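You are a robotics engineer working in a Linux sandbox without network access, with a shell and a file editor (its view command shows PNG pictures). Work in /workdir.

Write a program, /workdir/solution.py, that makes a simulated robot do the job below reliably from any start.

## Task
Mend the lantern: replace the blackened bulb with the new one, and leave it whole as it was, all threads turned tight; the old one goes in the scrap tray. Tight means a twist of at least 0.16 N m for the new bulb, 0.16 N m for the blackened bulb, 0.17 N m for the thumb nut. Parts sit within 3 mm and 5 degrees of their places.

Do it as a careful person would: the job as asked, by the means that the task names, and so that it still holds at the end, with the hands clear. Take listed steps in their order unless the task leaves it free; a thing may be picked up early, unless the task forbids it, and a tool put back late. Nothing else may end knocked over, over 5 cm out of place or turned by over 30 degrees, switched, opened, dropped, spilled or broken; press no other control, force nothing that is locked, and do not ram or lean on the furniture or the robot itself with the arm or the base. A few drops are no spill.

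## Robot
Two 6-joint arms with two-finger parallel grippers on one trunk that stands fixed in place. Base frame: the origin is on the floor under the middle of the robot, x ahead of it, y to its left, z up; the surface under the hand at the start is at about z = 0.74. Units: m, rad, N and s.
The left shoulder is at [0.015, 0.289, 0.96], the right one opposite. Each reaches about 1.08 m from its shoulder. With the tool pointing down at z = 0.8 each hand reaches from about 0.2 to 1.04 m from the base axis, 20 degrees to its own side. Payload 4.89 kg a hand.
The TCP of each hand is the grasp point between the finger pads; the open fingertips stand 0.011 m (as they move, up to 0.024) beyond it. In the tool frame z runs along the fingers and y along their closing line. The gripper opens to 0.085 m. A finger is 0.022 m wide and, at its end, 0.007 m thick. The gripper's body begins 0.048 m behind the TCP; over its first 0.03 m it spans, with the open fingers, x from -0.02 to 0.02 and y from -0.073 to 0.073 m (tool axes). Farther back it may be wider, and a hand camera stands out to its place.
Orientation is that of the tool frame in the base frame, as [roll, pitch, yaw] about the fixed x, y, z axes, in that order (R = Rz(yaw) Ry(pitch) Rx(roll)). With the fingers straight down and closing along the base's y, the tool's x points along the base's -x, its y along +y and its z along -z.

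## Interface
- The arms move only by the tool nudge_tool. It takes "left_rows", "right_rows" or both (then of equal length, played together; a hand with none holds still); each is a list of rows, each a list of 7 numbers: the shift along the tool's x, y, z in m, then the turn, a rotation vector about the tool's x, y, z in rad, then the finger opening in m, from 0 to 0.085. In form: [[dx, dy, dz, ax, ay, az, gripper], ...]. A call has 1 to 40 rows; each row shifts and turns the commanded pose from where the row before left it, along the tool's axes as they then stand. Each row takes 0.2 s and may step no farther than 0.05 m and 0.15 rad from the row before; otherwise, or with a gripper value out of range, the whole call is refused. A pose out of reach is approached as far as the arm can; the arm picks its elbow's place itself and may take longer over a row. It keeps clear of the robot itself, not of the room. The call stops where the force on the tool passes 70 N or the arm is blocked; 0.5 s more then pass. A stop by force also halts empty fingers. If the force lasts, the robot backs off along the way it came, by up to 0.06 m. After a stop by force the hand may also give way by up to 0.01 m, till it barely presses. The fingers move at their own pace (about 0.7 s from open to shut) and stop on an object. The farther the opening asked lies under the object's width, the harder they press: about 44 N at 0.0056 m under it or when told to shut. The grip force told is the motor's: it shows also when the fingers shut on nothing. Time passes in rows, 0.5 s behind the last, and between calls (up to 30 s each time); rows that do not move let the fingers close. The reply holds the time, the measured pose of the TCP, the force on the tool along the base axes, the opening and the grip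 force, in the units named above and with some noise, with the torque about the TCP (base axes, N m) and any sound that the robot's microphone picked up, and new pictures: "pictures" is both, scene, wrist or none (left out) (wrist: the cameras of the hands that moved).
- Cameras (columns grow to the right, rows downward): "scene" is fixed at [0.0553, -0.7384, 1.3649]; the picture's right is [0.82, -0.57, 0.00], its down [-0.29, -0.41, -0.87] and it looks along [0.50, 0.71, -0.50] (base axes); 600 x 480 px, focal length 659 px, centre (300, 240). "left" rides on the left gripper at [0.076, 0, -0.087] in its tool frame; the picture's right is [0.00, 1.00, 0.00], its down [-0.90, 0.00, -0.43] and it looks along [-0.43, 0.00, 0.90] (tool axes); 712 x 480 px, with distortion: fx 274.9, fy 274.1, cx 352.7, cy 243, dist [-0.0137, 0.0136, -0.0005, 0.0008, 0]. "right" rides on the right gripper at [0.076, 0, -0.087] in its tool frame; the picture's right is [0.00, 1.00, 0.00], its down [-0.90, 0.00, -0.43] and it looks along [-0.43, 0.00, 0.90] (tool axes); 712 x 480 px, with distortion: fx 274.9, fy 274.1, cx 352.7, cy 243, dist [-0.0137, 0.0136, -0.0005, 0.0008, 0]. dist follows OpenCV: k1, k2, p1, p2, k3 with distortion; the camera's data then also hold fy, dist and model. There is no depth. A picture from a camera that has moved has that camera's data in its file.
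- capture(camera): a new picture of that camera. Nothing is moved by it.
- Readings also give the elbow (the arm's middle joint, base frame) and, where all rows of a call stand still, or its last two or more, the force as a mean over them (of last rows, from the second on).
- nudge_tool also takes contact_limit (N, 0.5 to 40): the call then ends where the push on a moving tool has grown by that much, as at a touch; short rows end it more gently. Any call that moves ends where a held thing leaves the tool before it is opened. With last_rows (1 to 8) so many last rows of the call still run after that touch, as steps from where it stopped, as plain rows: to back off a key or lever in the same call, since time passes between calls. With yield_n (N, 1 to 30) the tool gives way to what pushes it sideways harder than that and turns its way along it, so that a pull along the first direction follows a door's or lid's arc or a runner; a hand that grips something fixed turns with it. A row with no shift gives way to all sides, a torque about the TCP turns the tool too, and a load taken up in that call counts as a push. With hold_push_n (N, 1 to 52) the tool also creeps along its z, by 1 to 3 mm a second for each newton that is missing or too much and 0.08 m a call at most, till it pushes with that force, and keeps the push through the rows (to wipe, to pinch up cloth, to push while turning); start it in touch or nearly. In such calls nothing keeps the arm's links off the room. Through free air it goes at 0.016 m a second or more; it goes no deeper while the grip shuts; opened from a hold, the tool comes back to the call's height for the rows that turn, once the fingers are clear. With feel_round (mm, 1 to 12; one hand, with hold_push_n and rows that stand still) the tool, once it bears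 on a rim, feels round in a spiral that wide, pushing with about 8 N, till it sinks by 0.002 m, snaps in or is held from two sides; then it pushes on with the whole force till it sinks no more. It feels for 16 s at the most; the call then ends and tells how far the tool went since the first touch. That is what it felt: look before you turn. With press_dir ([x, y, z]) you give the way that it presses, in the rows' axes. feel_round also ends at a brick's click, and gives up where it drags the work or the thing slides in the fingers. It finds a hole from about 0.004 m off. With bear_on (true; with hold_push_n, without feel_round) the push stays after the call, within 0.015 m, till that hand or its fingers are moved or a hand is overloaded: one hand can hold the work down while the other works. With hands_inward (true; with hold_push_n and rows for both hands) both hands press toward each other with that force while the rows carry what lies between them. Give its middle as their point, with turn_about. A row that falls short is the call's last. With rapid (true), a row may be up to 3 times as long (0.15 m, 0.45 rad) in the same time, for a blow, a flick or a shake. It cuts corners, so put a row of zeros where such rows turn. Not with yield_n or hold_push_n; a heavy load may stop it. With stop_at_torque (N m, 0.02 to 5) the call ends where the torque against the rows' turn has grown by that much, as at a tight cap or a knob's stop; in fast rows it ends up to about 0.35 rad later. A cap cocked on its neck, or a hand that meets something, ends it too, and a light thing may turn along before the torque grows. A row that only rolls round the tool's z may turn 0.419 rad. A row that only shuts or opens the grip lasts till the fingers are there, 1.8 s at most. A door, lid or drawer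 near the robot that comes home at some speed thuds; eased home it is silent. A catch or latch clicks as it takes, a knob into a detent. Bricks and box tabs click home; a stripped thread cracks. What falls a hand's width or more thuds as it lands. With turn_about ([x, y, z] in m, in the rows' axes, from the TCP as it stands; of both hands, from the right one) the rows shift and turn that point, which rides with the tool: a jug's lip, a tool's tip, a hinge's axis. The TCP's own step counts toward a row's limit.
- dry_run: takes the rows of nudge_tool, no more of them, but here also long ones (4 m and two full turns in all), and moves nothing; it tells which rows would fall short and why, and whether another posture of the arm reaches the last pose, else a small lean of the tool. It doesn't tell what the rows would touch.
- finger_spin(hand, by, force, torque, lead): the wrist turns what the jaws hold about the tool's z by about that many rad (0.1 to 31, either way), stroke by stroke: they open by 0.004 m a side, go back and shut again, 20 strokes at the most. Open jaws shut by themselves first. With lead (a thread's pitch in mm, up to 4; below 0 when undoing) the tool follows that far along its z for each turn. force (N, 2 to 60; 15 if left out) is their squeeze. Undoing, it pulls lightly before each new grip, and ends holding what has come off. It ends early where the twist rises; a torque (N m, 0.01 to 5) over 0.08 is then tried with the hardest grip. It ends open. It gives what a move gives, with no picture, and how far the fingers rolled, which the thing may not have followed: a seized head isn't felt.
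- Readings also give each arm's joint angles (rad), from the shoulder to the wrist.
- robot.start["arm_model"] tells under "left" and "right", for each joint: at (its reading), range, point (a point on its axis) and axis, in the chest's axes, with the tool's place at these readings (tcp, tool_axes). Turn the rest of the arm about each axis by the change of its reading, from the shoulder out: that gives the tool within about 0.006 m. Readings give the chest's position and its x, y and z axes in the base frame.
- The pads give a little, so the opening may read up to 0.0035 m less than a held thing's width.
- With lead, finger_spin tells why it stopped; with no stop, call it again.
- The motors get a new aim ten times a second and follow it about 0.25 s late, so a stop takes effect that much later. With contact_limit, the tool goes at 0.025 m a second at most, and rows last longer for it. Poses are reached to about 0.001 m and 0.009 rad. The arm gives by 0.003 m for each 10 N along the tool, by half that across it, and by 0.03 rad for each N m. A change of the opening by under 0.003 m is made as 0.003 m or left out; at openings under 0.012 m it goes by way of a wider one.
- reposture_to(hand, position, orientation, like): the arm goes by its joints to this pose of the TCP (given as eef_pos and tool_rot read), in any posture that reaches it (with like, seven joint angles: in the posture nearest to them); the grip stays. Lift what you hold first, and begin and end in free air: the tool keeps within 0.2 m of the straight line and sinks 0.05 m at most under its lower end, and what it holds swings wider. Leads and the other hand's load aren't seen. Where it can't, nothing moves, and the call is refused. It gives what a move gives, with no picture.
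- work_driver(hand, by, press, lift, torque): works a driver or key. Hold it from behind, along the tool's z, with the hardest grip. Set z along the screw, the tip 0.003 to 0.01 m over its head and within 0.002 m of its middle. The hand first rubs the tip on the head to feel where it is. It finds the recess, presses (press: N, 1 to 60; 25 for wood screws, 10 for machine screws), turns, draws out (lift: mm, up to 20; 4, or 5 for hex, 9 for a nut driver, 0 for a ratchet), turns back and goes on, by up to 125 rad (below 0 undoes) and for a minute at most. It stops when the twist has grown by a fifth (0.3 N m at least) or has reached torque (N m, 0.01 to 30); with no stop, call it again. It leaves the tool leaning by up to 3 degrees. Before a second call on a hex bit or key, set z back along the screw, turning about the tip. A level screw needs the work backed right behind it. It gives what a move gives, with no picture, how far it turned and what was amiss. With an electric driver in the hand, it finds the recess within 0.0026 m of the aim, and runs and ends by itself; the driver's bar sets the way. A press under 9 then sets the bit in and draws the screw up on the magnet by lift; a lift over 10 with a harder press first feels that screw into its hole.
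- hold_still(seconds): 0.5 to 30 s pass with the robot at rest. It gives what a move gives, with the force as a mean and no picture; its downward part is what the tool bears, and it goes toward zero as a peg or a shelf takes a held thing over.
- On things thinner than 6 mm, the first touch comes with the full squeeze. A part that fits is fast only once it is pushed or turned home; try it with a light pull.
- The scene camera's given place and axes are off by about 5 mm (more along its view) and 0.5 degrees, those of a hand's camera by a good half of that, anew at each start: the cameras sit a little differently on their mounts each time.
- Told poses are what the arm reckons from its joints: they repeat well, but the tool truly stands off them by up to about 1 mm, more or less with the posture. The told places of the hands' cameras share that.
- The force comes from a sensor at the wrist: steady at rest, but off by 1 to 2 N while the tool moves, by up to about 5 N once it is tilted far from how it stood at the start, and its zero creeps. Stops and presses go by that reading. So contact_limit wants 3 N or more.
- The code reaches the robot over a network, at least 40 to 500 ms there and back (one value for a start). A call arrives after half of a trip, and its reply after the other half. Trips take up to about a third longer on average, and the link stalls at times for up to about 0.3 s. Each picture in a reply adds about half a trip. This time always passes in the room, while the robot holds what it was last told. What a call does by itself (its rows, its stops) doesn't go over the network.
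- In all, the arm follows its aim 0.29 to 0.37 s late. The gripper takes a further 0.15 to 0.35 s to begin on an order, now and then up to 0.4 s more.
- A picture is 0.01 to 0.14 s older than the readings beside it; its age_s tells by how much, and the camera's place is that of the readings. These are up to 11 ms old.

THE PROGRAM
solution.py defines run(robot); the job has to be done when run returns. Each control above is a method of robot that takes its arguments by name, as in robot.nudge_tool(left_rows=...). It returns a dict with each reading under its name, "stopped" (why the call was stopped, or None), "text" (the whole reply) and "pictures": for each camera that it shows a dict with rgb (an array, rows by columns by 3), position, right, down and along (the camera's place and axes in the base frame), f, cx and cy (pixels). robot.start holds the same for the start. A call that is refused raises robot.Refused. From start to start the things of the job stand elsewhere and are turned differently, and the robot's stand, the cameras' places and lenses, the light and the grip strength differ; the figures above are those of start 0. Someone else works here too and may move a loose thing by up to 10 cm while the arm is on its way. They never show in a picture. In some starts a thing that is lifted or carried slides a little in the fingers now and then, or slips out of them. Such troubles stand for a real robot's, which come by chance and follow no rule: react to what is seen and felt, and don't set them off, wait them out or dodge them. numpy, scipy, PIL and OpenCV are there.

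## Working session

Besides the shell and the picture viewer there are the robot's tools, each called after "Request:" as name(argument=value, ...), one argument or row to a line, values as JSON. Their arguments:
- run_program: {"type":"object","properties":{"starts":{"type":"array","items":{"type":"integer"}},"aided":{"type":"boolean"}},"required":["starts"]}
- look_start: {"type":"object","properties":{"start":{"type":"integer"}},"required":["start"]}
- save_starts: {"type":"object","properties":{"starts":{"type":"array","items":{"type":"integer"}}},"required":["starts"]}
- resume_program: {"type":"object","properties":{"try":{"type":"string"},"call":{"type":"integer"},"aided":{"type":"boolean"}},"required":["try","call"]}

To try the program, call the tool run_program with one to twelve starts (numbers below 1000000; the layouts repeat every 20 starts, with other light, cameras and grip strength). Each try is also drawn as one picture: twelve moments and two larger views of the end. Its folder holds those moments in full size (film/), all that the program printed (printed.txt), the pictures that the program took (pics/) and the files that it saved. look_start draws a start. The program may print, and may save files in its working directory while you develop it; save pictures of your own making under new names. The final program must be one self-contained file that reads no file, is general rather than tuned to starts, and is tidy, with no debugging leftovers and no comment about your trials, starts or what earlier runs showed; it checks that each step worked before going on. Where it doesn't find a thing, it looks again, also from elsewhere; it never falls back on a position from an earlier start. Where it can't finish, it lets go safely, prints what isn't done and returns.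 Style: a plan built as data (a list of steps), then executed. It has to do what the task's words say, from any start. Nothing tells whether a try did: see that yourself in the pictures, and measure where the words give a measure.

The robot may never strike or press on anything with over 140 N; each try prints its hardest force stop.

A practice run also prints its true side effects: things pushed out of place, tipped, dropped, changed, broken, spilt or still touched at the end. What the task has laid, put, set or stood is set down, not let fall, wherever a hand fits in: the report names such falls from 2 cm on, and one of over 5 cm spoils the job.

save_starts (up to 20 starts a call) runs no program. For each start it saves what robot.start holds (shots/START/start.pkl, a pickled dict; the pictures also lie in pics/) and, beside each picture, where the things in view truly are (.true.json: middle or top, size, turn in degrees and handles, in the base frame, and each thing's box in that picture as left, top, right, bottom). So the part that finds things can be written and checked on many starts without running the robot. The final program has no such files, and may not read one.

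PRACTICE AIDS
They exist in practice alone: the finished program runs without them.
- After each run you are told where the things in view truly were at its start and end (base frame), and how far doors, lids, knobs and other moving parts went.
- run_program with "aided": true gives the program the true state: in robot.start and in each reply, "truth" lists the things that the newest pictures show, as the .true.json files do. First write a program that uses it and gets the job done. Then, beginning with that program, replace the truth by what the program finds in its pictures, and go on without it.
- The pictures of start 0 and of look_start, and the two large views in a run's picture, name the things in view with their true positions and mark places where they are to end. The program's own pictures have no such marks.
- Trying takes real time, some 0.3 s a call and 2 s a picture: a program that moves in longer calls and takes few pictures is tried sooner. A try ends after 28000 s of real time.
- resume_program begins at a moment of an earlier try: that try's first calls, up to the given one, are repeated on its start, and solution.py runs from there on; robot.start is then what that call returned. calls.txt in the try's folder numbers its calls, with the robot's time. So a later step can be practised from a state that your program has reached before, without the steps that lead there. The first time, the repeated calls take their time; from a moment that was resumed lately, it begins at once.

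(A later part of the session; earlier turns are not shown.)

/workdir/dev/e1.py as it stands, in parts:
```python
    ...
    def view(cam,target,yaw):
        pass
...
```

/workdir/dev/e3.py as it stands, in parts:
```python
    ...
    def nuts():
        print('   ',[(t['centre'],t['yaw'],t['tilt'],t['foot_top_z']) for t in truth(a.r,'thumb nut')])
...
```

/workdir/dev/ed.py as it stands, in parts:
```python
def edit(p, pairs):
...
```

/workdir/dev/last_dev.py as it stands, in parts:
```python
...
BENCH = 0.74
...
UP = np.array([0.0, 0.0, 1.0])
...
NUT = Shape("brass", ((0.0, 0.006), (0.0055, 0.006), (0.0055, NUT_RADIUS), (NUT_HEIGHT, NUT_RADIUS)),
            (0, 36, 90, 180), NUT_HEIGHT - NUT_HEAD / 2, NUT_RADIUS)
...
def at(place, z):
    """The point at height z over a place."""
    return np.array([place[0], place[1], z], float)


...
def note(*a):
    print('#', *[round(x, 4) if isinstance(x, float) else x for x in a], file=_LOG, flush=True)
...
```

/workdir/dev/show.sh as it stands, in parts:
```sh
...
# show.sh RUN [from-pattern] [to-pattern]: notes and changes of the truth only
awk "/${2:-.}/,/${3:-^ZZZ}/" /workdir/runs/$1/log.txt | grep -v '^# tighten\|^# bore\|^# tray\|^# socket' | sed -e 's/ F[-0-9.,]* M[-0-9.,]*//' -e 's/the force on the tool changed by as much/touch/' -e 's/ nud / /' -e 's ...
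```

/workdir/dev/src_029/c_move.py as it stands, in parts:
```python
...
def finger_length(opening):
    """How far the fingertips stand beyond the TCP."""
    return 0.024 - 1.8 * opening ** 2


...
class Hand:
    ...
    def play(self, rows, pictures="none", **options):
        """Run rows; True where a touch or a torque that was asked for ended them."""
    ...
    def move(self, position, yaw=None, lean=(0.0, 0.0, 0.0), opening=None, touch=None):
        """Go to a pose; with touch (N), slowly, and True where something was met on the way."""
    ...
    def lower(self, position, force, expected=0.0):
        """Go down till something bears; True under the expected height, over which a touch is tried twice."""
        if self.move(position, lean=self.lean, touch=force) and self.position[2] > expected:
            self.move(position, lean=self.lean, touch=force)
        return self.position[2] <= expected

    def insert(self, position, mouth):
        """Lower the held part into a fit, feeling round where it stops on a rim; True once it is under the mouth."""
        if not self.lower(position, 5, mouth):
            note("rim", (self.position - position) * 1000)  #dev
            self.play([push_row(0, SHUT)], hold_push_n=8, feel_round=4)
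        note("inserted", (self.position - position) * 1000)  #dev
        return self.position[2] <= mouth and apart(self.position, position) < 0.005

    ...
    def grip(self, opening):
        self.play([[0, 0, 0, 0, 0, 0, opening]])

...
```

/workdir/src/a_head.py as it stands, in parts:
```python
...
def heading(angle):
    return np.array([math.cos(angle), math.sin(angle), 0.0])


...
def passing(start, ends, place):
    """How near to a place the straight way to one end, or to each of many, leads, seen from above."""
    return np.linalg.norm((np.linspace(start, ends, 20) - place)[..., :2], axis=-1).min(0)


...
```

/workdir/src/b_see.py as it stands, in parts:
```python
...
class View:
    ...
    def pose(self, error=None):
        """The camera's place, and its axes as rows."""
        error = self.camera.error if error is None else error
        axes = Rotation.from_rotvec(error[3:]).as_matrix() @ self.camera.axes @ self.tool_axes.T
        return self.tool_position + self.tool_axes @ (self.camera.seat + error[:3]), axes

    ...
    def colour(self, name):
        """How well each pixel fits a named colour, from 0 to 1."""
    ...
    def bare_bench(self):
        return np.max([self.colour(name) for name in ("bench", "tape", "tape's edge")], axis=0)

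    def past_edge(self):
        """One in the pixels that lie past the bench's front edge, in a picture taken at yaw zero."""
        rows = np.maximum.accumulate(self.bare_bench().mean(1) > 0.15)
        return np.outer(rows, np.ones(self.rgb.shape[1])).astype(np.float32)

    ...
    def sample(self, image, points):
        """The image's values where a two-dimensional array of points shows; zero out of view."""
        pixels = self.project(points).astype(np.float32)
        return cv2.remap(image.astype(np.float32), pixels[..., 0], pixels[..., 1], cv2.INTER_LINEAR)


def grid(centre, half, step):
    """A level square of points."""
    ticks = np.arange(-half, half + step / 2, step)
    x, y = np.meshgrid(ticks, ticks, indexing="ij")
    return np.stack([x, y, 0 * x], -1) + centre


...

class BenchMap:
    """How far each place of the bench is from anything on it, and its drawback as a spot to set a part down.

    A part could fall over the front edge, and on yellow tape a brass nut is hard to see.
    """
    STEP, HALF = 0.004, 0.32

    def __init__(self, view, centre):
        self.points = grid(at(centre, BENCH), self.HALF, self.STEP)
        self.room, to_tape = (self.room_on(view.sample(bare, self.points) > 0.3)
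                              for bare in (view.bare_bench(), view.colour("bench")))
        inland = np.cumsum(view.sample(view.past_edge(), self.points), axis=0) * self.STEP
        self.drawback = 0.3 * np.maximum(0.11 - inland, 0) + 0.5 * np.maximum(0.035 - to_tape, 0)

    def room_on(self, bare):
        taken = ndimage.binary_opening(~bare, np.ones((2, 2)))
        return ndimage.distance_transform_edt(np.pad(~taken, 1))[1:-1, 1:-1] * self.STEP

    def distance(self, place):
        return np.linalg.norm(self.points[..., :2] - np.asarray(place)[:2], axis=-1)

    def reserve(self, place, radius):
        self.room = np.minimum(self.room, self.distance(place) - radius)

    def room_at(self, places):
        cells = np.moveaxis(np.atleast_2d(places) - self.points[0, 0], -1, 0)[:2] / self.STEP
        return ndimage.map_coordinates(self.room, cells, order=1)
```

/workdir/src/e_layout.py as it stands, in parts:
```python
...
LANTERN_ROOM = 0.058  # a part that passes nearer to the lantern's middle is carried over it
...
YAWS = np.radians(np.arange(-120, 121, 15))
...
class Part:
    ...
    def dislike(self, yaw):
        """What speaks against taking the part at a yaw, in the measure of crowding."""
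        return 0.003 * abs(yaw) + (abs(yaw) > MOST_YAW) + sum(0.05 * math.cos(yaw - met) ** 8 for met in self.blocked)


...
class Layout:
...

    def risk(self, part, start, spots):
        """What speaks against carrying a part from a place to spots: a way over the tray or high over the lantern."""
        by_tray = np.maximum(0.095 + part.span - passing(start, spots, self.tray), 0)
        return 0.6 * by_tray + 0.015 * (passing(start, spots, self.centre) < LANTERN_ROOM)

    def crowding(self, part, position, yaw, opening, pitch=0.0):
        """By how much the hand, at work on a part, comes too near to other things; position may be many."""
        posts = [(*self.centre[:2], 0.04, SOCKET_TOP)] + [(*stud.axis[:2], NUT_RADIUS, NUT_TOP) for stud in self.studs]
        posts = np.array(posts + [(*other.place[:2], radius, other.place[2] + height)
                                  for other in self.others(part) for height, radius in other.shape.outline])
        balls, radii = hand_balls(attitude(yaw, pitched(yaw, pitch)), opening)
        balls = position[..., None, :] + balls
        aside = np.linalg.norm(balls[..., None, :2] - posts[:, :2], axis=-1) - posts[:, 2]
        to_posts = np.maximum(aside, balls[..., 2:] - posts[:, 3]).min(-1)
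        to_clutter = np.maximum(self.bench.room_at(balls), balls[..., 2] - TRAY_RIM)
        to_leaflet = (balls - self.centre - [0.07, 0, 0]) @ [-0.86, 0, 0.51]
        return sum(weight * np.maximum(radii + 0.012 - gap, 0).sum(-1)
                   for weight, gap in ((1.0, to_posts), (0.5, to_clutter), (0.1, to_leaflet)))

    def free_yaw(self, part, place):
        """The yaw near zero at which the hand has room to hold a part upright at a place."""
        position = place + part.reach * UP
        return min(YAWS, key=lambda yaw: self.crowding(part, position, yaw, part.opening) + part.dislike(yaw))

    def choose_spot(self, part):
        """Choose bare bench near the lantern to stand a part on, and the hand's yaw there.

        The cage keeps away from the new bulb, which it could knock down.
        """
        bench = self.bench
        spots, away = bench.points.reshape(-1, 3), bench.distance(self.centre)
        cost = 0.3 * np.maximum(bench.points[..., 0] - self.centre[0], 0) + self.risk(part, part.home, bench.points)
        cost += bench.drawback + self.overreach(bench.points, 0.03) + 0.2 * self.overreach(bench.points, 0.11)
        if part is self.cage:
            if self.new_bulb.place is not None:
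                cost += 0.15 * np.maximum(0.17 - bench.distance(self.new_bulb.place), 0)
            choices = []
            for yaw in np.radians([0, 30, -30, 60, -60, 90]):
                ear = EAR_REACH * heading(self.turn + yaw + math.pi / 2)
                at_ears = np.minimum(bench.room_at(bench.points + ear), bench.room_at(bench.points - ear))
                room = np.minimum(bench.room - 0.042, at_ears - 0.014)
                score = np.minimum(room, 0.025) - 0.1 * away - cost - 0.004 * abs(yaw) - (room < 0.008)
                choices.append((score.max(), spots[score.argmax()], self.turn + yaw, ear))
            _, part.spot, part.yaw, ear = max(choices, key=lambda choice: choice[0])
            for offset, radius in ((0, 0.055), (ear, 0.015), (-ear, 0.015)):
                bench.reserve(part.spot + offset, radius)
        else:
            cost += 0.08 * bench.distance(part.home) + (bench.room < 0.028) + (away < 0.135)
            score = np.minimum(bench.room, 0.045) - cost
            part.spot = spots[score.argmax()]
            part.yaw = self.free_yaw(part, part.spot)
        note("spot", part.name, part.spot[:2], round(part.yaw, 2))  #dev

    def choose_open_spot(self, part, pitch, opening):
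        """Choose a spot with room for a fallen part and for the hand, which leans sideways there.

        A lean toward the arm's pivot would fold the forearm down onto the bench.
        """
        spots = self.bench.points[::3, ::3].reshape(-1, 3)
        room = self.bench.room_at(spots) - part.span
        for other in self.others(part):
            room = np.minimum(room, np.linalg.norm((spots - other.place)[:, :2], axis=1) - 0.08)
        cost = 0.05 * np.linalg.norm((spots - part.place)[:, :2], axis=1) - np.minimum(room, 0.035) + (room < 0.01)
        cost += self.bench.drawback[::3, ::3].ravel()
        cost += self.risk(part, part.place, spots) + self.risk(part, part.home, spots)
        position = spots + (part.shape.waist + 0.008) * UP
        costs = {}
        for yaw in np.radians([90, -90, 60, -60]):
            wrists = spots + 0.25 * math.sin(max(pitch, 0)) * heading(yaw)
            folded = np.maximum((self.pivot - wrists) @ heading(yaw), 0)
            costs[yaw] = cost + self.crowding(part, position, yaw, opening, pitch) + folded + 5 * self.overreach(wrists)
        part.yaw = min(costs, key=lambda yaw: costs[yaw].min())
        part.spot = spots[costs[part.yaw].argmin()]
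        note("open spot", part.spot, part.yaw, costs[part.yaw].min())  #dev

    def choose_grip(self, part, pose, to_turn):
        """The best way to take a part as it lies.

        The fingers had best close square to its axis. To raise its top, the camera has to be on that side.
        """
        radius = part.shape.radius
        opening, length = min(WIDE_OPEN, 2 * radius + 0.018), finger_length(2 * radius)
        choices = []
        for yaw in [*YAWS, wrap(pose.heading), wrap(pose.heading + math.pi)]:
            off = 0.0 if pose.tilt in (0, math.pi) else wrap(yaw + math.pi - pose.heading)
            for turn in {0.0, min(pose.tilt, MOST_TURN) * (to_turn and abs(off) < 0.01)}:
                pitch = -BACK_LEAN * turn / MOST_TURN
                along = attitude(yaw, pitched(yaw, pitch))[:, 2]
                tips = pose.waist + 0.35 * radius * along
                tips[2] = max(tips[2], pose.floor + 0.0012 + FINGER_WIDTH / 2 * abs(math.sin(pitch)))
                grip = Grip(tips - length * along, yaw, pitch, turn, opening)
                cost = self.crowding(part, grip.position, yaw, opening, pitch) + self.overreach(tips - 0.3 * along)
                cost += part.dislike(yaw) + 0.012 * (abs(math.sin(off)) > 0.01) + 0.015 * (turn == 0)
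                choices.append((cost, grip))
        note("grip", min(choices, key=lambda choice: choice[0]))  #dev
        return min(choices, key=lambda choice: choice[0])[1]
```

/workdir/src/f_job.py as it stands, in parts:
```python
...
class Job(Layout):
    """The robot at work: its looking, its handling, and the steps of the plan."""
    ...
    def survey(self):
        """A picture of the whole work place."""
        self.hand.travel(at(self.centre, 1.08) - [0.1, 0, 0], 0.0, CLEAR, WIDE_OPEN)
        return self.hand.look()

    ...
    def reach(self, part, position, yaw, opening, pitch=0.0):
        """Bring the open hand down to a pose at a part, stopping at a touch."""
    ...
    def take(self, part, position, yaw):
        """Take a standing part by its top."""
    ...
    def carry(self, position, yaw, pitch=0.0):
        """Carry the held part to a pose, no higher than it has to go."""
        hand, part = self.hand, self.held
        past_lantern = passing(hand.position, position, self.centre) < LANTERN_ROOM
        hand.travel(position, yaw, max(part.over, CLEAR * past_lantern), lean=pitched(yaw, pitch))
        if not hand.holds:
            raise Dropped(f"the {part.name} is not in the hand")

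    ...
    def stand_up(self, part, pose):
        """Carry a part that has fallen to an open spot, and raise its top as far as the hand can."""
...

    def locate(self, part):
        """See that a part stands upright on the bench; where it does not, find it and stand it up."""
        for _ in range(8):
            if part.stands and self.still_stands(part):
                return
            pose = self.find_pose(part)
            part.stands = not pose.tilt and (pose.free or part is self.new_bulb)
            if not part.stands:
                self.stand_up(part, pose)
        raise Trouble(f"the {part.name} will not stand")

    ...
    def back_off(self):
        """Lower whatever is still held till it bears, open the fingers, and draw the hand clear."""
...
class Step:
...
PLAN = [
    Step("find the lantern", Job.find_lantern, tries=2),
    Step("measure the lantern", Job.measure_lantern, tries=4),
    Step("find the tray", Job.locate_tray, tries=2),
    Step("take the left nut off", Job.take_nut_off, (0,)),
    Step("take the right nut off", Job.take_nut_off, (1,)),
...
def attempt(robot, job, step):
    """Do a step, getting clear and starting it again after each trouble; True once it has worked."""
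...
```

```bash
cd /workdir; cat > /tmp/e7.py <<'EOF'
import sys; sys.path.insert(0,'dev')
from ed import edit
edit('src/b_see.py',[
(("class BenchMap:","    def room_on(self, bare):"),
'''class BenchMap:
    """How far each place of the bench is from anything on it, from tape, and from the front edge."""
    STEP, HALF = 0.004, 0.32

    def __init__(self, view, centre):
        self.points = grid(at(centre, BENCH), self.HALF, self.STEP)
        self.room, self.to_tape = (self.room_on(view.sample(bare, self.points) > 0.3)
                                   for bare in (view.bare_bench(), view.colour("bench")))
        self.to_edge = np.cumsum(view.sample(view.past_edge(), self.points), axis=0) * self.STEP

'''),
])
edit('src/e_layout.py',[
(("    def risk(self, part, start, spots):","    def crowding(self, part,"),
'''    def risk(self, part, starts):
        """For each place of the bench, what speaks against carrying a part there from some places.

        Should it slip out of the fingers, it could land in the tray, fall from high over the lantern,
        or go over the front edge; and on yellow tape a brass nut is hard to see.
        """
        bench = self.bench
        cost = 0.3 * np.maximum(0.1 + part.span - bench.to_edge, 0) + 0.5 * np.maximum(0.035 - bench.to_tape, 0)
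        for start in starts:
            cost += 0.6 * np.maximum(0.095 + part.span - passing(start, bench.points, self.tray), 0)
            cost += 0.015 * (passing(start, bench.points, self.centre) < LANTERN_ROOM)
        return cost

'''),
("""self.risk(part, part.home, bench.points)
        cost += bench.drawback + self.overreach""","""self.risk(part, [part.home])
        cost += self.overreach"""),
("""        cost += self.bench.drawback[::3, ::3].ravel()
        cost += self.risk(part, part.place, spots) + self.risk(part, part.home, spots)
""","""        cost += self.risk(part, [part.place, part.home])[::3, ::3].ravel()
"""),
("""    def choose_grip(self, part, pose, to_turn):""",
'''    def way_out(self, place):
        """A short shift from a place by the lantern: away from its base and its studs, and toward free bench."""
        ends = place + 0.04 * np.array([heading(angle) for angle in np.radians(range(0, 360, 15))])
        gaps = sum(passing(place, ends, post) for post in (self.centre, *(stud.axis for stud in self.studs)))
        return ends[np.argmax(self.bench.room_at(ends) + 3 * gaps)] - place

    def choose_grip(self, part, pose, to_turn):'''),
])
edit('src/f_job.py',[
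("""    def locate(self, part):""",
'''    def rake_out(self, nut, pose):
        """Draw a nut out of a nook where the fingers have no room round it, with their tips on its top."""
        hand, opening, nut.blocked = self.hand, 0.012, ()
        position = pose.waist + finger_length(opening) * UP
        yaw = min(YAWS, key=lambda yaw: self.crowding(nut, position, yaw, opening) + nut.dislike(yaw))
        self.reach(nut, position + 0.018 * UP, yaw, opening)
        hand.lower(position - 0.004 * UP, 4)
        shift = self.way_out(pose.waist)
        note("rake", pose.waist * 1000, shift * 1000, yaw, (hand.position - position) * 1000)  #dev
        hand.play([[*(shift @ hand.axes / 10), 0, 0, 0, opening]] * 10, hold_push_n=4)
        hand.move(hand.position + 0.05 * UP)

    def locate(self, part):'''),
("""            if not part.stands:
                self.stand_up(part, pose)
""","""            if part.shape is NUT and len(part.blocked) > 1:
                self.rake_out(part, pose)
            elif not part.stands:
                self.stand_up(part, pose)
"""),
])
EOF
python /tmp/e7.py
cat > dev/x10.py <<'EOF'

def _fall(job, i, rng):
    nut, stud, hand = job.nuts[i], job.studs[i], job.hand
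    job.locate(nut)
    nut.spot, nut.yaw = nut.place, job.free_yaw(nut, nut.place)
    job.take(nut, nut.place + nut.reach * UP, nut.yaw)
    off = rng.uniform(0.002, 0.03) * heading(rng.uniform(-math.pi, math.pi))
    off[1] = abs(off[1]) * 0.4 * (1 if i == 0 else -1)
    job.carry(stud.axis + off + rng.uniform(0.025, 0.058) * UP, stud.yaw)
    hand.grip(0.04); job.held = None; nut.place = at(hand.position, BENCH); nut.stands = False
    note('DROP at', (hand.position * 1000).round(), off * 1000)
def _exp(robot):
    rng = np.random.default_rng(int(abs(robot.start['pictures']['left']['rgb'][::7, ::7].astype(int).sum())))
    job = Job(robot)
    for step in PLAN[:5]:
        if not attempt(robot, job, step): return
    out = []
    for k in range(8):
        i = 1 if k % 3 < 2 else 0
        job.bench = BenchMap(job.survey(), job.centre)
        if not attempt(robot, job, Step('fall', _fall, (i, rng), 2)): break
        job.back_off()
        out.append(attempt(robot, job, Step('recover', Job.take_nut_off, (i,))))
        if not out[-1]: break
    print(out); job.survey()
_run = _exp
EOF
dev/build.sh; python dev/lint.py; dev/build.sh dev dev/x10.py; python dev/t6.py && echo ok
```

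```text
1634 solution.py
unused ['run']
unused methods []
unknown attrs ['HALF', 'STEP']
long lines []
1739 solution.py
ok
```

Request:
run_program(
  starts=[203,202,207,215,218],
  aided=true,
)

```text
start 203: the program ran to its end; ended at 1431 s after 609 calls; force stops 0; side effects: none; picture: runs/031_start203/film.png
truly, at the start (base frame, m): caged glass middle [0.613, -0.06, 0.824], turned -90.0 degrees; new bulb middle [0.479, 0.027, 0.781], turned -80.0 degrees; thumb nut middle [0.613, 0.002, 0.782], turned -90.0 degrees; thumb nut middle [0.613, -0.122, 0.782], turned -90.0 degrees; blackened bulb middle [0.613, -0.06, 0.807], turned -90.0 degrees; scrap tray top [0.578, -0.23, 0.744], turned 90.0 degrees; socket lid middle [0.722, 0.245, 0.794], turned to -0.0 degrees (shut 0.0, open 115.0); green sample socket middle [0.718, 0.245, 0.768], turned -90.0 degrees; brown mailer right inner wall middle [0.543, 0.267, 0.741], turned to 0.0 degrees (shut 90.0, open 0.0); brown mailer right wall top middle [0.543, 0.304, 0.741], turned to 0.0 degrees (shut 90.0, open 0.0); brown mailer right back ear middle [0.63, 0.356, 0.741], turned to 0.0 degrees (shut 90.0, open 0.0); brown mailer right outer wall middle [0.543, 0.342, 0.741], turned to -0.0 degrees (shut 90.0, open 0.0); brown mailer right lid wing middle [0.718, 0.362, 0.741], turned to 0.0 degrees (shut 90.0, open 0.0); scrap tray middle [0.578, -0.23, 0.757], turned -90.0 degrees; brown mailer right front ear middle [0.456, 0.356, 0.741], turned to -0.0 degrees (shut 90.0, open 0.0); green bus bar middle [0.638, -0.355, 0.747], turned 0.0 degrees
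truly, at the end (base frame, m): caged glass middle [0.614, -0.059, 0.824], turned -90.0 degrees; new bulb middle [0.479, 0.027, 0.781], turned -80.0 degrees; thumb nut middle [0.483, -0.11, 0.747], turned 0.0 degrees; thumb nut middle [0.587, -0.122, 0.747], turned -161.0 degrees; blackened bulb middle [0.613, -0.06, 0.807], turned -90.0 degrees; scrap tray top [0.592, -0.229, 0.744], turned 92.0 degrees; brown mailer left front ear middle [0.456, 0.584, 0.741], turned to -0.0 degrees (shut 90.0, open 0.0); brown mailer front wall middle [0.455, 0.47, 0.741], turned to 0.0 degrees (shut 90.0, open 0.0); brown mailer left outer wall middle [0.543, 0.598, 0.741], turned to -0.0 degrees (shut 90.0, open 0.0); brown mailer middle [0.543, 0.47, 0.741], turned -90.0 degrees; bulb holder middle [0.484, -0.002, 0.75], turned -80.0 degrees; brown mailer left back ear middle [0.63, 0.584, 0.741], turned to 0.0 degrees (shut 90.0, open 0.0); brown mailer right front ear middle [0.456, 0.356, 0.741], turned to -0.0 degrees (shut 90.0, open 0.0); brown mailer back wall middle [0.632, 0.47, 0.741], turned to -0.0 degrees (shut 90.0, open 0.0); scrap tray middle [0.592, -0.229, 0.757], turned -88.0 degrees; brown mailer right outer wall middle [0.543, 0.342, 0.741], turned to -0.0 degrees (shut 90.0, open 0.0)
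truly, parts that move: socket lid turns from 0 (shut) to 115 (open) degrees: -0 at the start, -0 to -0 on the way, -0 at the end; brown mailer right inner wall turns from 90 (shut) to 0 (open) degrees: 0 at the start, 0 to 0 on the way, 0 at the end; brown mailer right wall top turns from 90 (shut) to 0 (open) degrees: 0 at the start, 0 to 0 on the way, 0 at the end; brown mailer right back ear turns from 90 (shut) to 0 (open) degrees: 0 at the start, 0 to 0 on the way, 0 at the end; brown mailer right outer wall turns from 90 (shut) to 0 (open) degrees: -0 at the start, -0 to -0 on the way, -0 at the end; brown mailer right lid wing turns from 90 (shut) to 0 (open) degrees: 0 at the start, 0 to 0 on the way, 0 at the end; brown mailer right front ear turns from 90 (shut) to 0 (open) degrees: -0 at the start, -0 to -0 on the way, -0 at the end; brown mailer left front ear turns from 90 (shut) to 0 (open) degrees: -0 at the start, -0 to -0 on the way, -0 at the end
Trying to recover: stopped in row 3 (right hand): the arm was blocked (forearm on something outside); the commanded pose is now the measured one
Trying to recover: the hand met something at the thumb nut
Trying to recover: the hand met something at the thumb nut
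Trying to recover: the hand met something at the thumb nut
Trying to recover: the hand met something at the thumb nut
Trying to recover: the hand met something at the thumb nut
Trying to recover: the hand met something at the thumb nut
Trying to recover: the hand met something at the thumb nut
Trying to recover: the hand met something at the thumb nut
[True, True, True, False]

start 202: the program ran to its end; ended at 1644 s after 859 calls; force stops 0; side effects: none; picture: runs/031_start202/film.png
truly, at the start (base frame, m): caged glass middle [0.663, 0.04, 0.824], turned -90.0 degrees; new bulb middle [0.567, 0.17, 0.781], turned -95.0 degrees; thumb nut middle [0.663, 0.102, 0.782], turned -90.0 degrees; thumb nut middle [0.663, -0.022, 0.782], turned -90.0 degrees; blackened bulb middle [0.663, 0.04, 0.807], turned -90.0 degrees; scrap tray top [0.648, -0.106, 0.744], turned 84.0 degrees; green bus bar middle [0.688, -0.255, 0.747], turned 0.0 degrees; brown bus bar middle [0.688, -0.295, 0.747], turned 0.0 degrees; strip gland middle [0.628, -0.387, 0.752], turned -180.0 degrees; blue bus bar middle [0.688, -0.335, 0.747], turned 0.0 degrees; bulb holder middle [0.565, 0.14, 0.75], turned -95.0 degrees; scrap tray middle [0.648, -0.106, 0.757], turned -96.0 degrees; socket lid middle [0.772, 0.345, 0.794], turned to -0.0 degrees (shut 0.0, open 115.0); brown mailer right inner wall middle [0.593, 0.367, 0.741], turned to 0.0 degrees (shut 90.0, open 0.0); terminal block middle [0.623, -0.465, 0.747], turned -90.0 degrees; brown mailer right wall top middle [0.593, 0.404, 0.741], turned to 0.0 degrees (shut 90.0, open 0.0)
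truly, at the end (base frame, m): caged glass middle [0.663, 0.041, 0.824], turned -90.0 degrees; new bulb middle [0.577, 0.179, 0.781], turned -95.0 degrees; thumb nut middle [0.643, 0.247, 0.747], turned -37.0 degrees; thumb nut middle [0.511, -0.014, 0.747], turned -143.0 degrees; blackened bulb middle [0.663, 0.04, 0.807], turned -90.0 degrees; scrap tray top [0.648, -0.12, 0.744], turned 80.0 degrees; rocker switch middle [0.623, -0.52, 0.753], turned -90.0 degrees; bulb holder middle [0.575, 0.149, 0.75], turned -95.0 degrees; terminal block middle [0.623, -0.465, 0.747], turned -90.0 degrees; scrap tray middle [0.648, -0.12, 0.757], turned -100.0 degrees; strip gland middle [0.628, -0.387, 0.752], turned -180.0 degrees; strip base middle [0.718, -0.535, 0.769], turned -90.0 degrees; lantern leaflet middle [0.937, 0.02, 0.873], turned -87.0 degrees
truly, parts that move: socket lid turns from 0 (shut) to 115 (open) degrees: -0 at the start, -0 to -0 on the way, -0 at the end; brown mailer right inner wall turns from 90 (shut) to 0 (open) degrees: 0 at the start, 0 to 0 on the way, 0 at the end; brown mailer right wall top turns from 90 (shut) to 0 (open) degrees: 0 at the start, 0 to 0 on the way, 0 at the end; brown mailer left front ear turns from 90 (shut) to 0 (open) degrees: -0 at the start, -0 to -0 on the way, -0 at the end; brown mailer front wall turns from 90 (shut) to 0 (open) degrees: 0 at the start, 0 to 0 on the way, 0 at the end; brown mailer left outer wall turns from 90 (shut) to 0 (open) degrees: -0 at the start, -0 to -0 on the way, -0 at the end; brown mailer right front ear turns from 90 (shut) to 0 (open) degrees: -0 at the start, -0 to -0 on the way, -0 at the end; brown mailer left wall top turns from 90 (shut) to 0 (open) degrees: 0 at the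 start, 0 to 0 on the way, 0 at the end
Trying to recover: the thumb nut is nowhere to be seen
Trying to recover: the hand met something at the thumb nut
Trying to recover: the hand met something at the thumb nut
[True, True, True, True, True, True, True, True]

start 207: the program ran to its end; ended at 928 s after 446 calls; force stops 0; side effects: none; picture: runs/031_start207/film.png
truly, at the start (base frame, m): caged glass middle [0.563, 0.09, 0.824], turned -90.0 degrees; new bulb middle [0.466, 0.097, 0.781], turned -102.0 degrees; thumb nut middle [0.563, 0.152, 0.782], turned -90.0 degrees; thumb nut middle [0.563, 0.028, 0.782], turned -90.0 degrees; blackened bulb middle [0.563, 0.09, 0.807], turned -90.0 degrees; scrap tray top [0.6, -0.062, 0.744], turned -80.0 degrees; socket lid middle [0.672, 0.395, 0.794], turned to -0.0 degrees (shut 0.0, open 115.0); green sample socket middle [0.668, 0.395, 0.768], turned -90.0 degrees; green bus bar middle [0.588, -0.205, 0.747], turned 0.0 degrees; brown mailer right lid wing middle [0.668, 0.512, 0.741], turned to 0.0 degrees (shut 90.0, open 0.0); brown bus bar middle [0.588, -0.245, 0.747], turned 0.0 degrees; brown mailer right back ear middle [0.58, 0.506, 0.741], turned to 0.0 degrees (shut 90.0, open 0.0); cartridge fuse middle [0.733, -0.26, 0.76], turned -90.0 degrees; blue bus bar middle [0.588, -0.285, 0.747], turned 0.0 degrees; scrap tray middle [0.6, -0.062, 0.757], turned 100.0 degrees; fuse block middle [0.733, -0.26, 0.747], turned -90.0 degrees
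truly, at the end (base frame, m): caged glass middle [0.563, 0.09, 0.824], turned -90.0 degrees; new bulb middle [0.466, 0.097, 0.781], turned -102.0 degrees; thumb nut middle [0.463, 0.182, 0.747], turned 80.0 degrees; thumb nut middle [0.549, -0.012, 0.747], turned -93.0 degrees; blackened bulb middle [0.563, 0.09, 0.807], turned -90.0 degrees; scrap tray top [0.569, -0.076, 0.744], turned -75.0 degrees; rocker switch middle [0.523, -0.47, 0.753], turned -90.0 degrees; terminal block middle [0.523, -0.415, 0.747], turned -90.0 degrees; bulb holder middle [0.459, 0.068, 0.75], turned -102.0 degrees; strip base middle [0.618, -0.485, 0.769], turned -90.0 degrees; strip gland middle [0.528, -0.337, 0.752], turned -180.0 degrees; scrap tray middle [0.569, -0.076, 0.757], turned 105.0 degrees; strip hood middle [0.733, -0.485, 0.759], turned -90.0 degrees; neutral bar middle [0.513, -0.875, 0.751], turned -90.0 degrees; blue bus bar middle [0.588, -0.285, 0.747], turned 0.0 degrees; lantern leaflet middle [0.812, 0.121, 0.873], turned -93.0 degrees
truly, parts that move: socket lid turns from 0 (shut) to 115 (open) degrees: -0 at the start, -0 to -0 on the way, -0 at the end; brown mailer right lid wing turns from 90 (shut) to 0 (open) degrees: 0 at the start, 0 to 0 on the way, 0 at the end; brown mailer right back ear turns from 90 (shut) to 0 (open) degrees: 0 at the start, 0 to 0 on the way, 0 at the end; brown mailer right inner wall turns from 90 (shut) to 0 (open) degrees: 0 at the start, 0 to 0 on the way, 0 at the end; brown mailer right wall top turns from 90 (shut) to 0 (open) degrees: 0 at the start, 0 to 0 on the way, 0 at the end; brown mailer right outer wall turns from 90 (shut) to 0 (open) degrees: -0 at the start, -0 to -0 on the way, -0 at the end; brown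 mailer right front ear turns from 90 (shut) to 0 (open) degrees: -0 at the start, -0 to -0 on the way, -0 at the end
Trying to recover: the hand met something at the thumb nut
Trying to recover: the hand met something at the thumb nut
Trying to recover: the thumb nut is nowhere to be seen
Trying to recover: the hand met something at the thumb nut
Trying to recover: the thumb nut is nowhere to be seen
Trying to recover: the thumb nut is nowhere to be seen
Trying to recover: the hand met something at the thumb nut
Trying to recover: the hand met something at the thumb nut
[False]

start 215: the program ran to its end; ended at 894 s after 434 calls; force stops 1, the hardest at 76 N; side effects: cl scrap was pushed out of place; picture: runs/031_start215/film.png
truly, at the start (base frame, m): caged glass middle [0.613, -0.06, 0.824], turned -90.0 degrees; new bulb middle [0.468, -0.117, 0.781], turned -103.0 degrees; thumb nut middle [0.613, 0.002, 0.782], turned -90.0 degrees; thumb nut middle [0.613, -0.122, 0.782], turned -90.0 degrees; blackened bulb middle [0.613, -0.06, 0.807], turned -90.0 degrees; scrap tray top [0.578, -0.23, 0.744], turned 90.0 degrees; blue bus bar middle [0.638, -0.435, 0.747], turned 0.0 degrees; strip gland middle [0.578, -0.487, 0.752], turned -180.0 degrees; brown bus bar middle [0.638, -0.395, 0.747], turned 0.0 degrees; green bus bar middle [0.638, -0.355, 0.747], turned 0.0 degrees; cartridge fuse middle [0.783, -0.41, 0.76], turned -90.0 degrees; socket lid middle [0.722, 0.245, 0.794], turned to -0.0 degrees (shut 0.0, open 115.0); terminal block middle [0.573, -0.565, 0.747], turned -90.0 degrees; fuse block middle [0.783, -0.41, 0.747], turned -90.0 degrees; brown mailer right inner wall middle [0.543, 0.267, 0.741], turned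 to 0.0 degrees (shut 90.0, open 0.0); rocker switch middle [0.573, -0.62, 0.753], turned -90.0 degrees
truly, at the end (base frame, m): caged glass middle [0.614, -0.061, 0.824], turned -90.0 degrees; new bulb middle [0.468, -0.147, 0.781], turned -104.0 degrees; thumb nut middle [0.481, -0.028, 0.747], turned 63.0 degrees; thumb nut middle [0.495, -0.186, 0.747], turned 144.0 degrees; blackened bulb middle [0.613, -0.06, 0.807], turned -90.0 degrees; scrap tray top [0.539, 0.019, 0.762], turned 89.0 degrees; brown mailer left front ear middle [0.456, 0.584, 0.741], turned to -0.0 degrees (shut 90.0, open 0.0); brown mailer front wall middle [0.455, 0.47, 0.741], turned to 0.0 degrees (shut 90.0, open 0.0); brown mailer left outer wall middle [0.543, 0.598, 0.741], turned to -0.0 degrees (shut 90.0, open 0.0); brown mailer left wall top middle [0.543, 0.636, 0.741], turned to 0.0 degrees (shut 90.0, open 0.0); brown mailer left inner wall middle [0.543, 0.673, 0.741], turned to 0.0 degrees (shut 90.0, open 0.0); brown mailer middle [0.543, 0.47, 0.741], turned -90.0 degrees; scrap tray middle [0.537, 0.022, 0.775], turned -91.0 degrees; brown mailer left back ear middle [0.63, 0.584, 0.741], turned to 0.0 degrees (shut 90.0, open 0.0); brown mailer right front ear middle [0.456, 0.356, 0.741], turned to -0.0 degrees (shut 90.0, open 0.0); bulb holder middle [0.46, -0.176, 0.75], turned -104.0 degrees
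truly, parts that move: socket lid turns from 0 (shut) to 115 (open) degrees: -0 at the start, -0 to -0 on the way, -0 at the end; brown mailer right inner wall turns from 90 (shut) to 0 (open) degrees: 0 at the start, 0 to 0 on the way, 0 at the end; brown mailer front wall turns from 90 (shut) to 0 (open) degrees: 0 at the start, 0 to 0 on the way, 0 at the end; brown mailer left front ear turns from 90 (shut) to 0 (open) degrees: -0 at the start, -0 to -0 on the way, -0 at the end; brown mailer right front ear turns from 90 (shut) to 0 (open) degrees: -0 at the start, -0 to -0 on the way, -0 at the end; brown mailer left outer wall turns from 90 (shut) to 0 (open) degrees: -0 at the start, -0 to -0 on the way, -0 at the end; brown mailer right outer wall turns from 90 (shut) to 0 (open) degrees: -0 at the start, -0 to -0 on the way, -0 at the end; brown mailer left wall top turns from 90 (shut) to 0 (open) degrees: 0 at the start, 0 to 0 on the way, 0 at the end
Trying to recover: the thumb nut is nowhere to be seen
Trying to recover: stopped in row 10 (right hand): the force on the tool passed its limit at 76 N (the readings are from after the stop); the commanded pose is now the measured one
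Trying to set aside what is held: something is in the way of the thumb nut
Trying to recover: the hand met something at the thumb nut
Trying to recover: the hand met something at the thumb nut
Trying to recover: the hand met something at the thumb nut
Trying to recover: the hand met something at the thumb nut
Trying to recover: the hand met something at the thumb nut
Trying to recover: the hand met something at the thumb nut
[False]

start 218: the program ran to its end; ended at 1894 s after 861 calls; force stops 0; side effects: none; picture: runs/031_start218/film.png
truly, at the start (base frame, m): caged glass middle [0.563, -0.01, 0.824], turned -90.0 degrees; new bulb middle [0.467, 0.02, 0.781], turned -111.0 degrees; thumb nut middle [0.563, 0.052, 0.782], turned -90.0 degrees; thumb nut middle [0.563, -0.072, 0.782], turned -90.0 degrees; blackened bulb middle [0.563, -0.01, 0.807], turned -90.0 degrees; scrap tray top [0.528, -0.18, 0.744], turned 90.0 degrees; socket lid middle [0.672, 0.295, 0.794], turned to -0.0 degrees (shut 0.0, open 115.0); green sample socket middle [0.668, 0.295, 0.768], turned -90.0 degrees; brown mailer right back ear middle [0.58, 0.406, 0.741], turned to 0.0 degrees (shut 90.0, open 0.0); brown mailer right lid wing middle [0.668, 0.412, 0.741], turned to 0.0 degrees (shut 90.0, open 0.0); brown mailer right inner wall middle [0.493, 0.317, 0.741], turned to 0.0 degrees (shut 90.0, open 0.0); brown mailer right wall top middle [0.493, 0.354, 0.741], turned to 0.0 degrees (shut 90.0, open 0.0); brown mailer right outer wall middle [0.493, 0.392, 0.741], turned to -0.0 degrees (shut 90.0, open 0.0); cartridge fuse middle [0.733, -0.36, 0.76], turned -90.0 degrees; brown mailer lid middle [0.668, 0.52, 0.741], turned to -0.0 degrees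 (shut 90.0, open 0.0); brown mailer back wall middle [0.582, 0.52, 0.741], turned to -0.0 degrees (shut 90.0, open 0.0)
truly, at the end (base frame, m): caged glass middle [0.563, -0.01, 0.824], turned -90.0 degrees; new bulb middle [0.467, 0.02, 0.781], turned -111.0 degrees; thumb nut middle [0.368, 0.102, 0.747], turned -139.0 degrees; thumb nut middle [0.528, -0.141, 0.749], turned -79.0 degrees; blackened bulb middle [0.563, -0.01, 0.807], turned -90.0 degrees; scrap tray top [0.531, -0.204, 0.744], turned 86.0 degrees; brown mailer left front ear middle [0.406, 0.634, 0.741], turned to -0.0 degrees (shut 90.0, open 0.0); brown mailer left outer wall middle [0.493, 0.648, 0.741], turned to -0.0 degrees (shut 90.0, open 0.0); brown mailer left wall top middle [0.493, 0.686, 0.741], turned to 0.0 degrees (shut 90.0, open 0.0); brown mailer front wall middle [0.405, 0.52, 0.741], turned to 0.0 degrees (shut 90.0, open 0.0); brown mailer left inner wall middle [0.493, 0.723, 0.741], turned to 0.0 degrees (shut 90.0, open 0.0); brown mailer middle [0.493, 0.52, 0.741], turned -90.0 degrees; brown mailer left back ear middle [0.58, 0.634, 0.741], turned to 0.0 degrees (shut 90.0, open 0.0); bulb holder middle [0.456, -0.008, 0.75], turned -111.0 degrees; brown mailer back wall middle [0.582, 0.52, 0.741], turned to -0.0 degrees (shut 90.0, open 0.0); brown mailer right front ear middle [0.406, 0.406, 0.741], turned to -0.0 degrees (shut 90.0, open 0.0)
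truly, parts that move: socket lid turns from 0 (shut) to 115 (open) degrees: -0 at the start, -0 to -0 on the way, -0 at the end; brown mailer right back ear turns from 90 (shut) to 0 (open) degrees: 0 at the start, 0 to 0 on the way, 0 at the end; brown mailer right lid wing turns from 90 (shut) to 0 (open) degrees: 0 at the start, 0 to 0 on the way, 0 at the end; brown mailer right inner wall turns from 90 (shut) to 0 (open) degrees: 0 at the start, 0 to 0 on the way, 0 at the end; brown mailer right wall top turns from 90 (shut) to 0 (open) degrees: 0 at the start, 0 to 0 on the way, 0 at the end; brown mailer right outer wall turns from 90 (shut) to 0 (open) degrees: -0 at the start, -0 to -0 on the way, -0 at the end; brown mailer lid turns from 90 (shut) to 0 (open) degrees: -0 at the start, -0 to -0 on the way, -0 at the end; brown mailer back wall turns from 90 (shut) to 0 (open) degrees: -0 at the start, -0 to -0 on the way, -0 at the end
Trying to recover: the hand met something at the thumb nut
Trying to recover: stopped in row 2 (right hand): the held thing left the tool; the commanded pose is now the measured one
Trying to fall: stopped in row 5 (right hand): the held thing left the tool; the commanded pose is now the measured one
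Trying to recover: the thumb nut is nowhere to be seen
Trying to recover: the thumb nut is nowhere to be seen
Trying to recover: the thumb nut is nowhere to be seen
Trying to recover: the thumb nut is nowhere to be seen
Trying to recover: the thumb nut is nowhere to be seen
Trying to recover: the thumb nut is nowhere to be seen
Trying to recover: the thumb nut is nowhere to be seen
Trying to recover: the thumb nut is nowhere to be seen
[True, True, True, True, False]
```

```bash
cd /workdir; cp dev/v3/solution.py solution.py
f(){ grep "^# \(DROP\|open spot\|pose\|grip\|rake\|TROUBLE\)" runs/031_start$1/log.txt | sed 's/np.float64//g; s/\([0-9][0-9][0-9]\)\.[0-9]*/\1/g; s/\(\.[0-9][0-9][0-9]\)[0-9]*/\1/g; s/position=array//; s/, opening.*//; s/\] [0-9.]* \([0-9]* -*[0-9]*\) \[.*/] \1/; s/TROUBLE recover ://' | tr -s ' ' | cut -c3-100; }
for s in 207 215; do echo == $s; f $s | head -14; done; echo == 203; f 203 | awk '/DROP/{n++} n>=4' | head -13;  echo == 218; f 218 | awk '/DROP/{n++} n>=5' | head -5
```

```text
== 207
DROP at [561 17. 849] [ -1.264 -10.582 0. ]
pose [558 -18.869 751] 36 5
grip ((0.062), Grip(([ 0.558, -0.017, 0.768]), yaw=(0.785), pitch=-0.0, turn=0.0
the hand met something at the thumb nut
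pose [552 -17.856 751] 36 160
grip ((0.063), Grip(([ 0.552, -0.017, 0.768]), yaw=(1.570), pitch=-0.0, turn=0.0
the hand met something at the thumb nut
pose [552 -17.475 749 ] 0 -180
rake [552 -17.164 749 ] [-40. 0. 0.] 0.785 [-0.364 -0.335 19.709]
pose [548 -12.457 751] 36 155
the thumb nut is nowhere to be seen
pose [549 -13.051 749 ] 0 -180
grip ((0.044), Grip(([ 0.549 , -0.012, 0.768]), yaw=(0.785), pitch=-0.0, turn=0.0
the hand met something at the thumb nut
== 215
DROP at [ 612 -129 854] [-1.659 -7.072 0. ]
pose [ 591 -180 751] 36 -80
the thumb nut is nowhere to be seen
pose [ 593 -182 744 ] 180 -180
grip ((0.030), Grip(([ 0.587, -0.182, 0.766]), yaw=(0.0), pitch=-0.349, turn=1.396
open spot [0.485 0.088 0.74 ] 1.570 0.032
stopped in row 10 (right hand): the force on the tool passed its limit at 76 N (the readings are f
TROUBLE set aside what is held : something is in the way of the thumb nut
pose [ 487 -165 752 ] 90 155
grip ((0.059), Grip(([ 0.487, -0.165, 0.770]), yaw=(-1.047), pitch=-0.0, turn=0.0
the hand met something at the thumb nut
pose [ 487 -165 752 ] 90 155
grip ((0.084), Grip(([ 0.487, -0.165, 0.770]), yaw=(1.570), pitch=-0.0, turn=0.0
the hand met something at the thumb nut
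== 203
DROP at [ 587 -123 836] [-26.288 -0.750 0. ]
pose [ 587 -122 749 ] 0 -180
grip ((0.102), Grip(([ 0.586, -0.122, 0.768]), yaw=(0.785), pitch=-0.0, turn=0.0
the hand met something at the thumb nut
pose [ 587 -122 749 ] 0 -180
grip ((0.141), Grip(([ 0.586, -0.122, 0.768]), yaw=(0.261), pitch=-0.0, turn=0.0
the hand met something at the thumb nut
pose [ 587 -122 749 ] 0 -180
rake [ 586 -122 749 ] [-38.637 -10.352 0. ] 1.047 [ 0.431 -0.079 19.709]
pose [ 586 -122 749 ] 0 -180
grip ((0.104), Grip(([ 0.586, -0.122, 0.768]), yaw=(0.785), pitch=-0.0, turn=0.0
the hand met something at the thumb nut
pose [ 587 -122 749 ] 0 -180
== 218
DROP at [557 -79. 853] [-6.443 -7.143 0. ]
pose [ 529 -142 751] 36 5
the thumb nut is nowhere to be seen
the thumb nut is nowhere to be seen
pose [ 529 -142 751] 36 10
```

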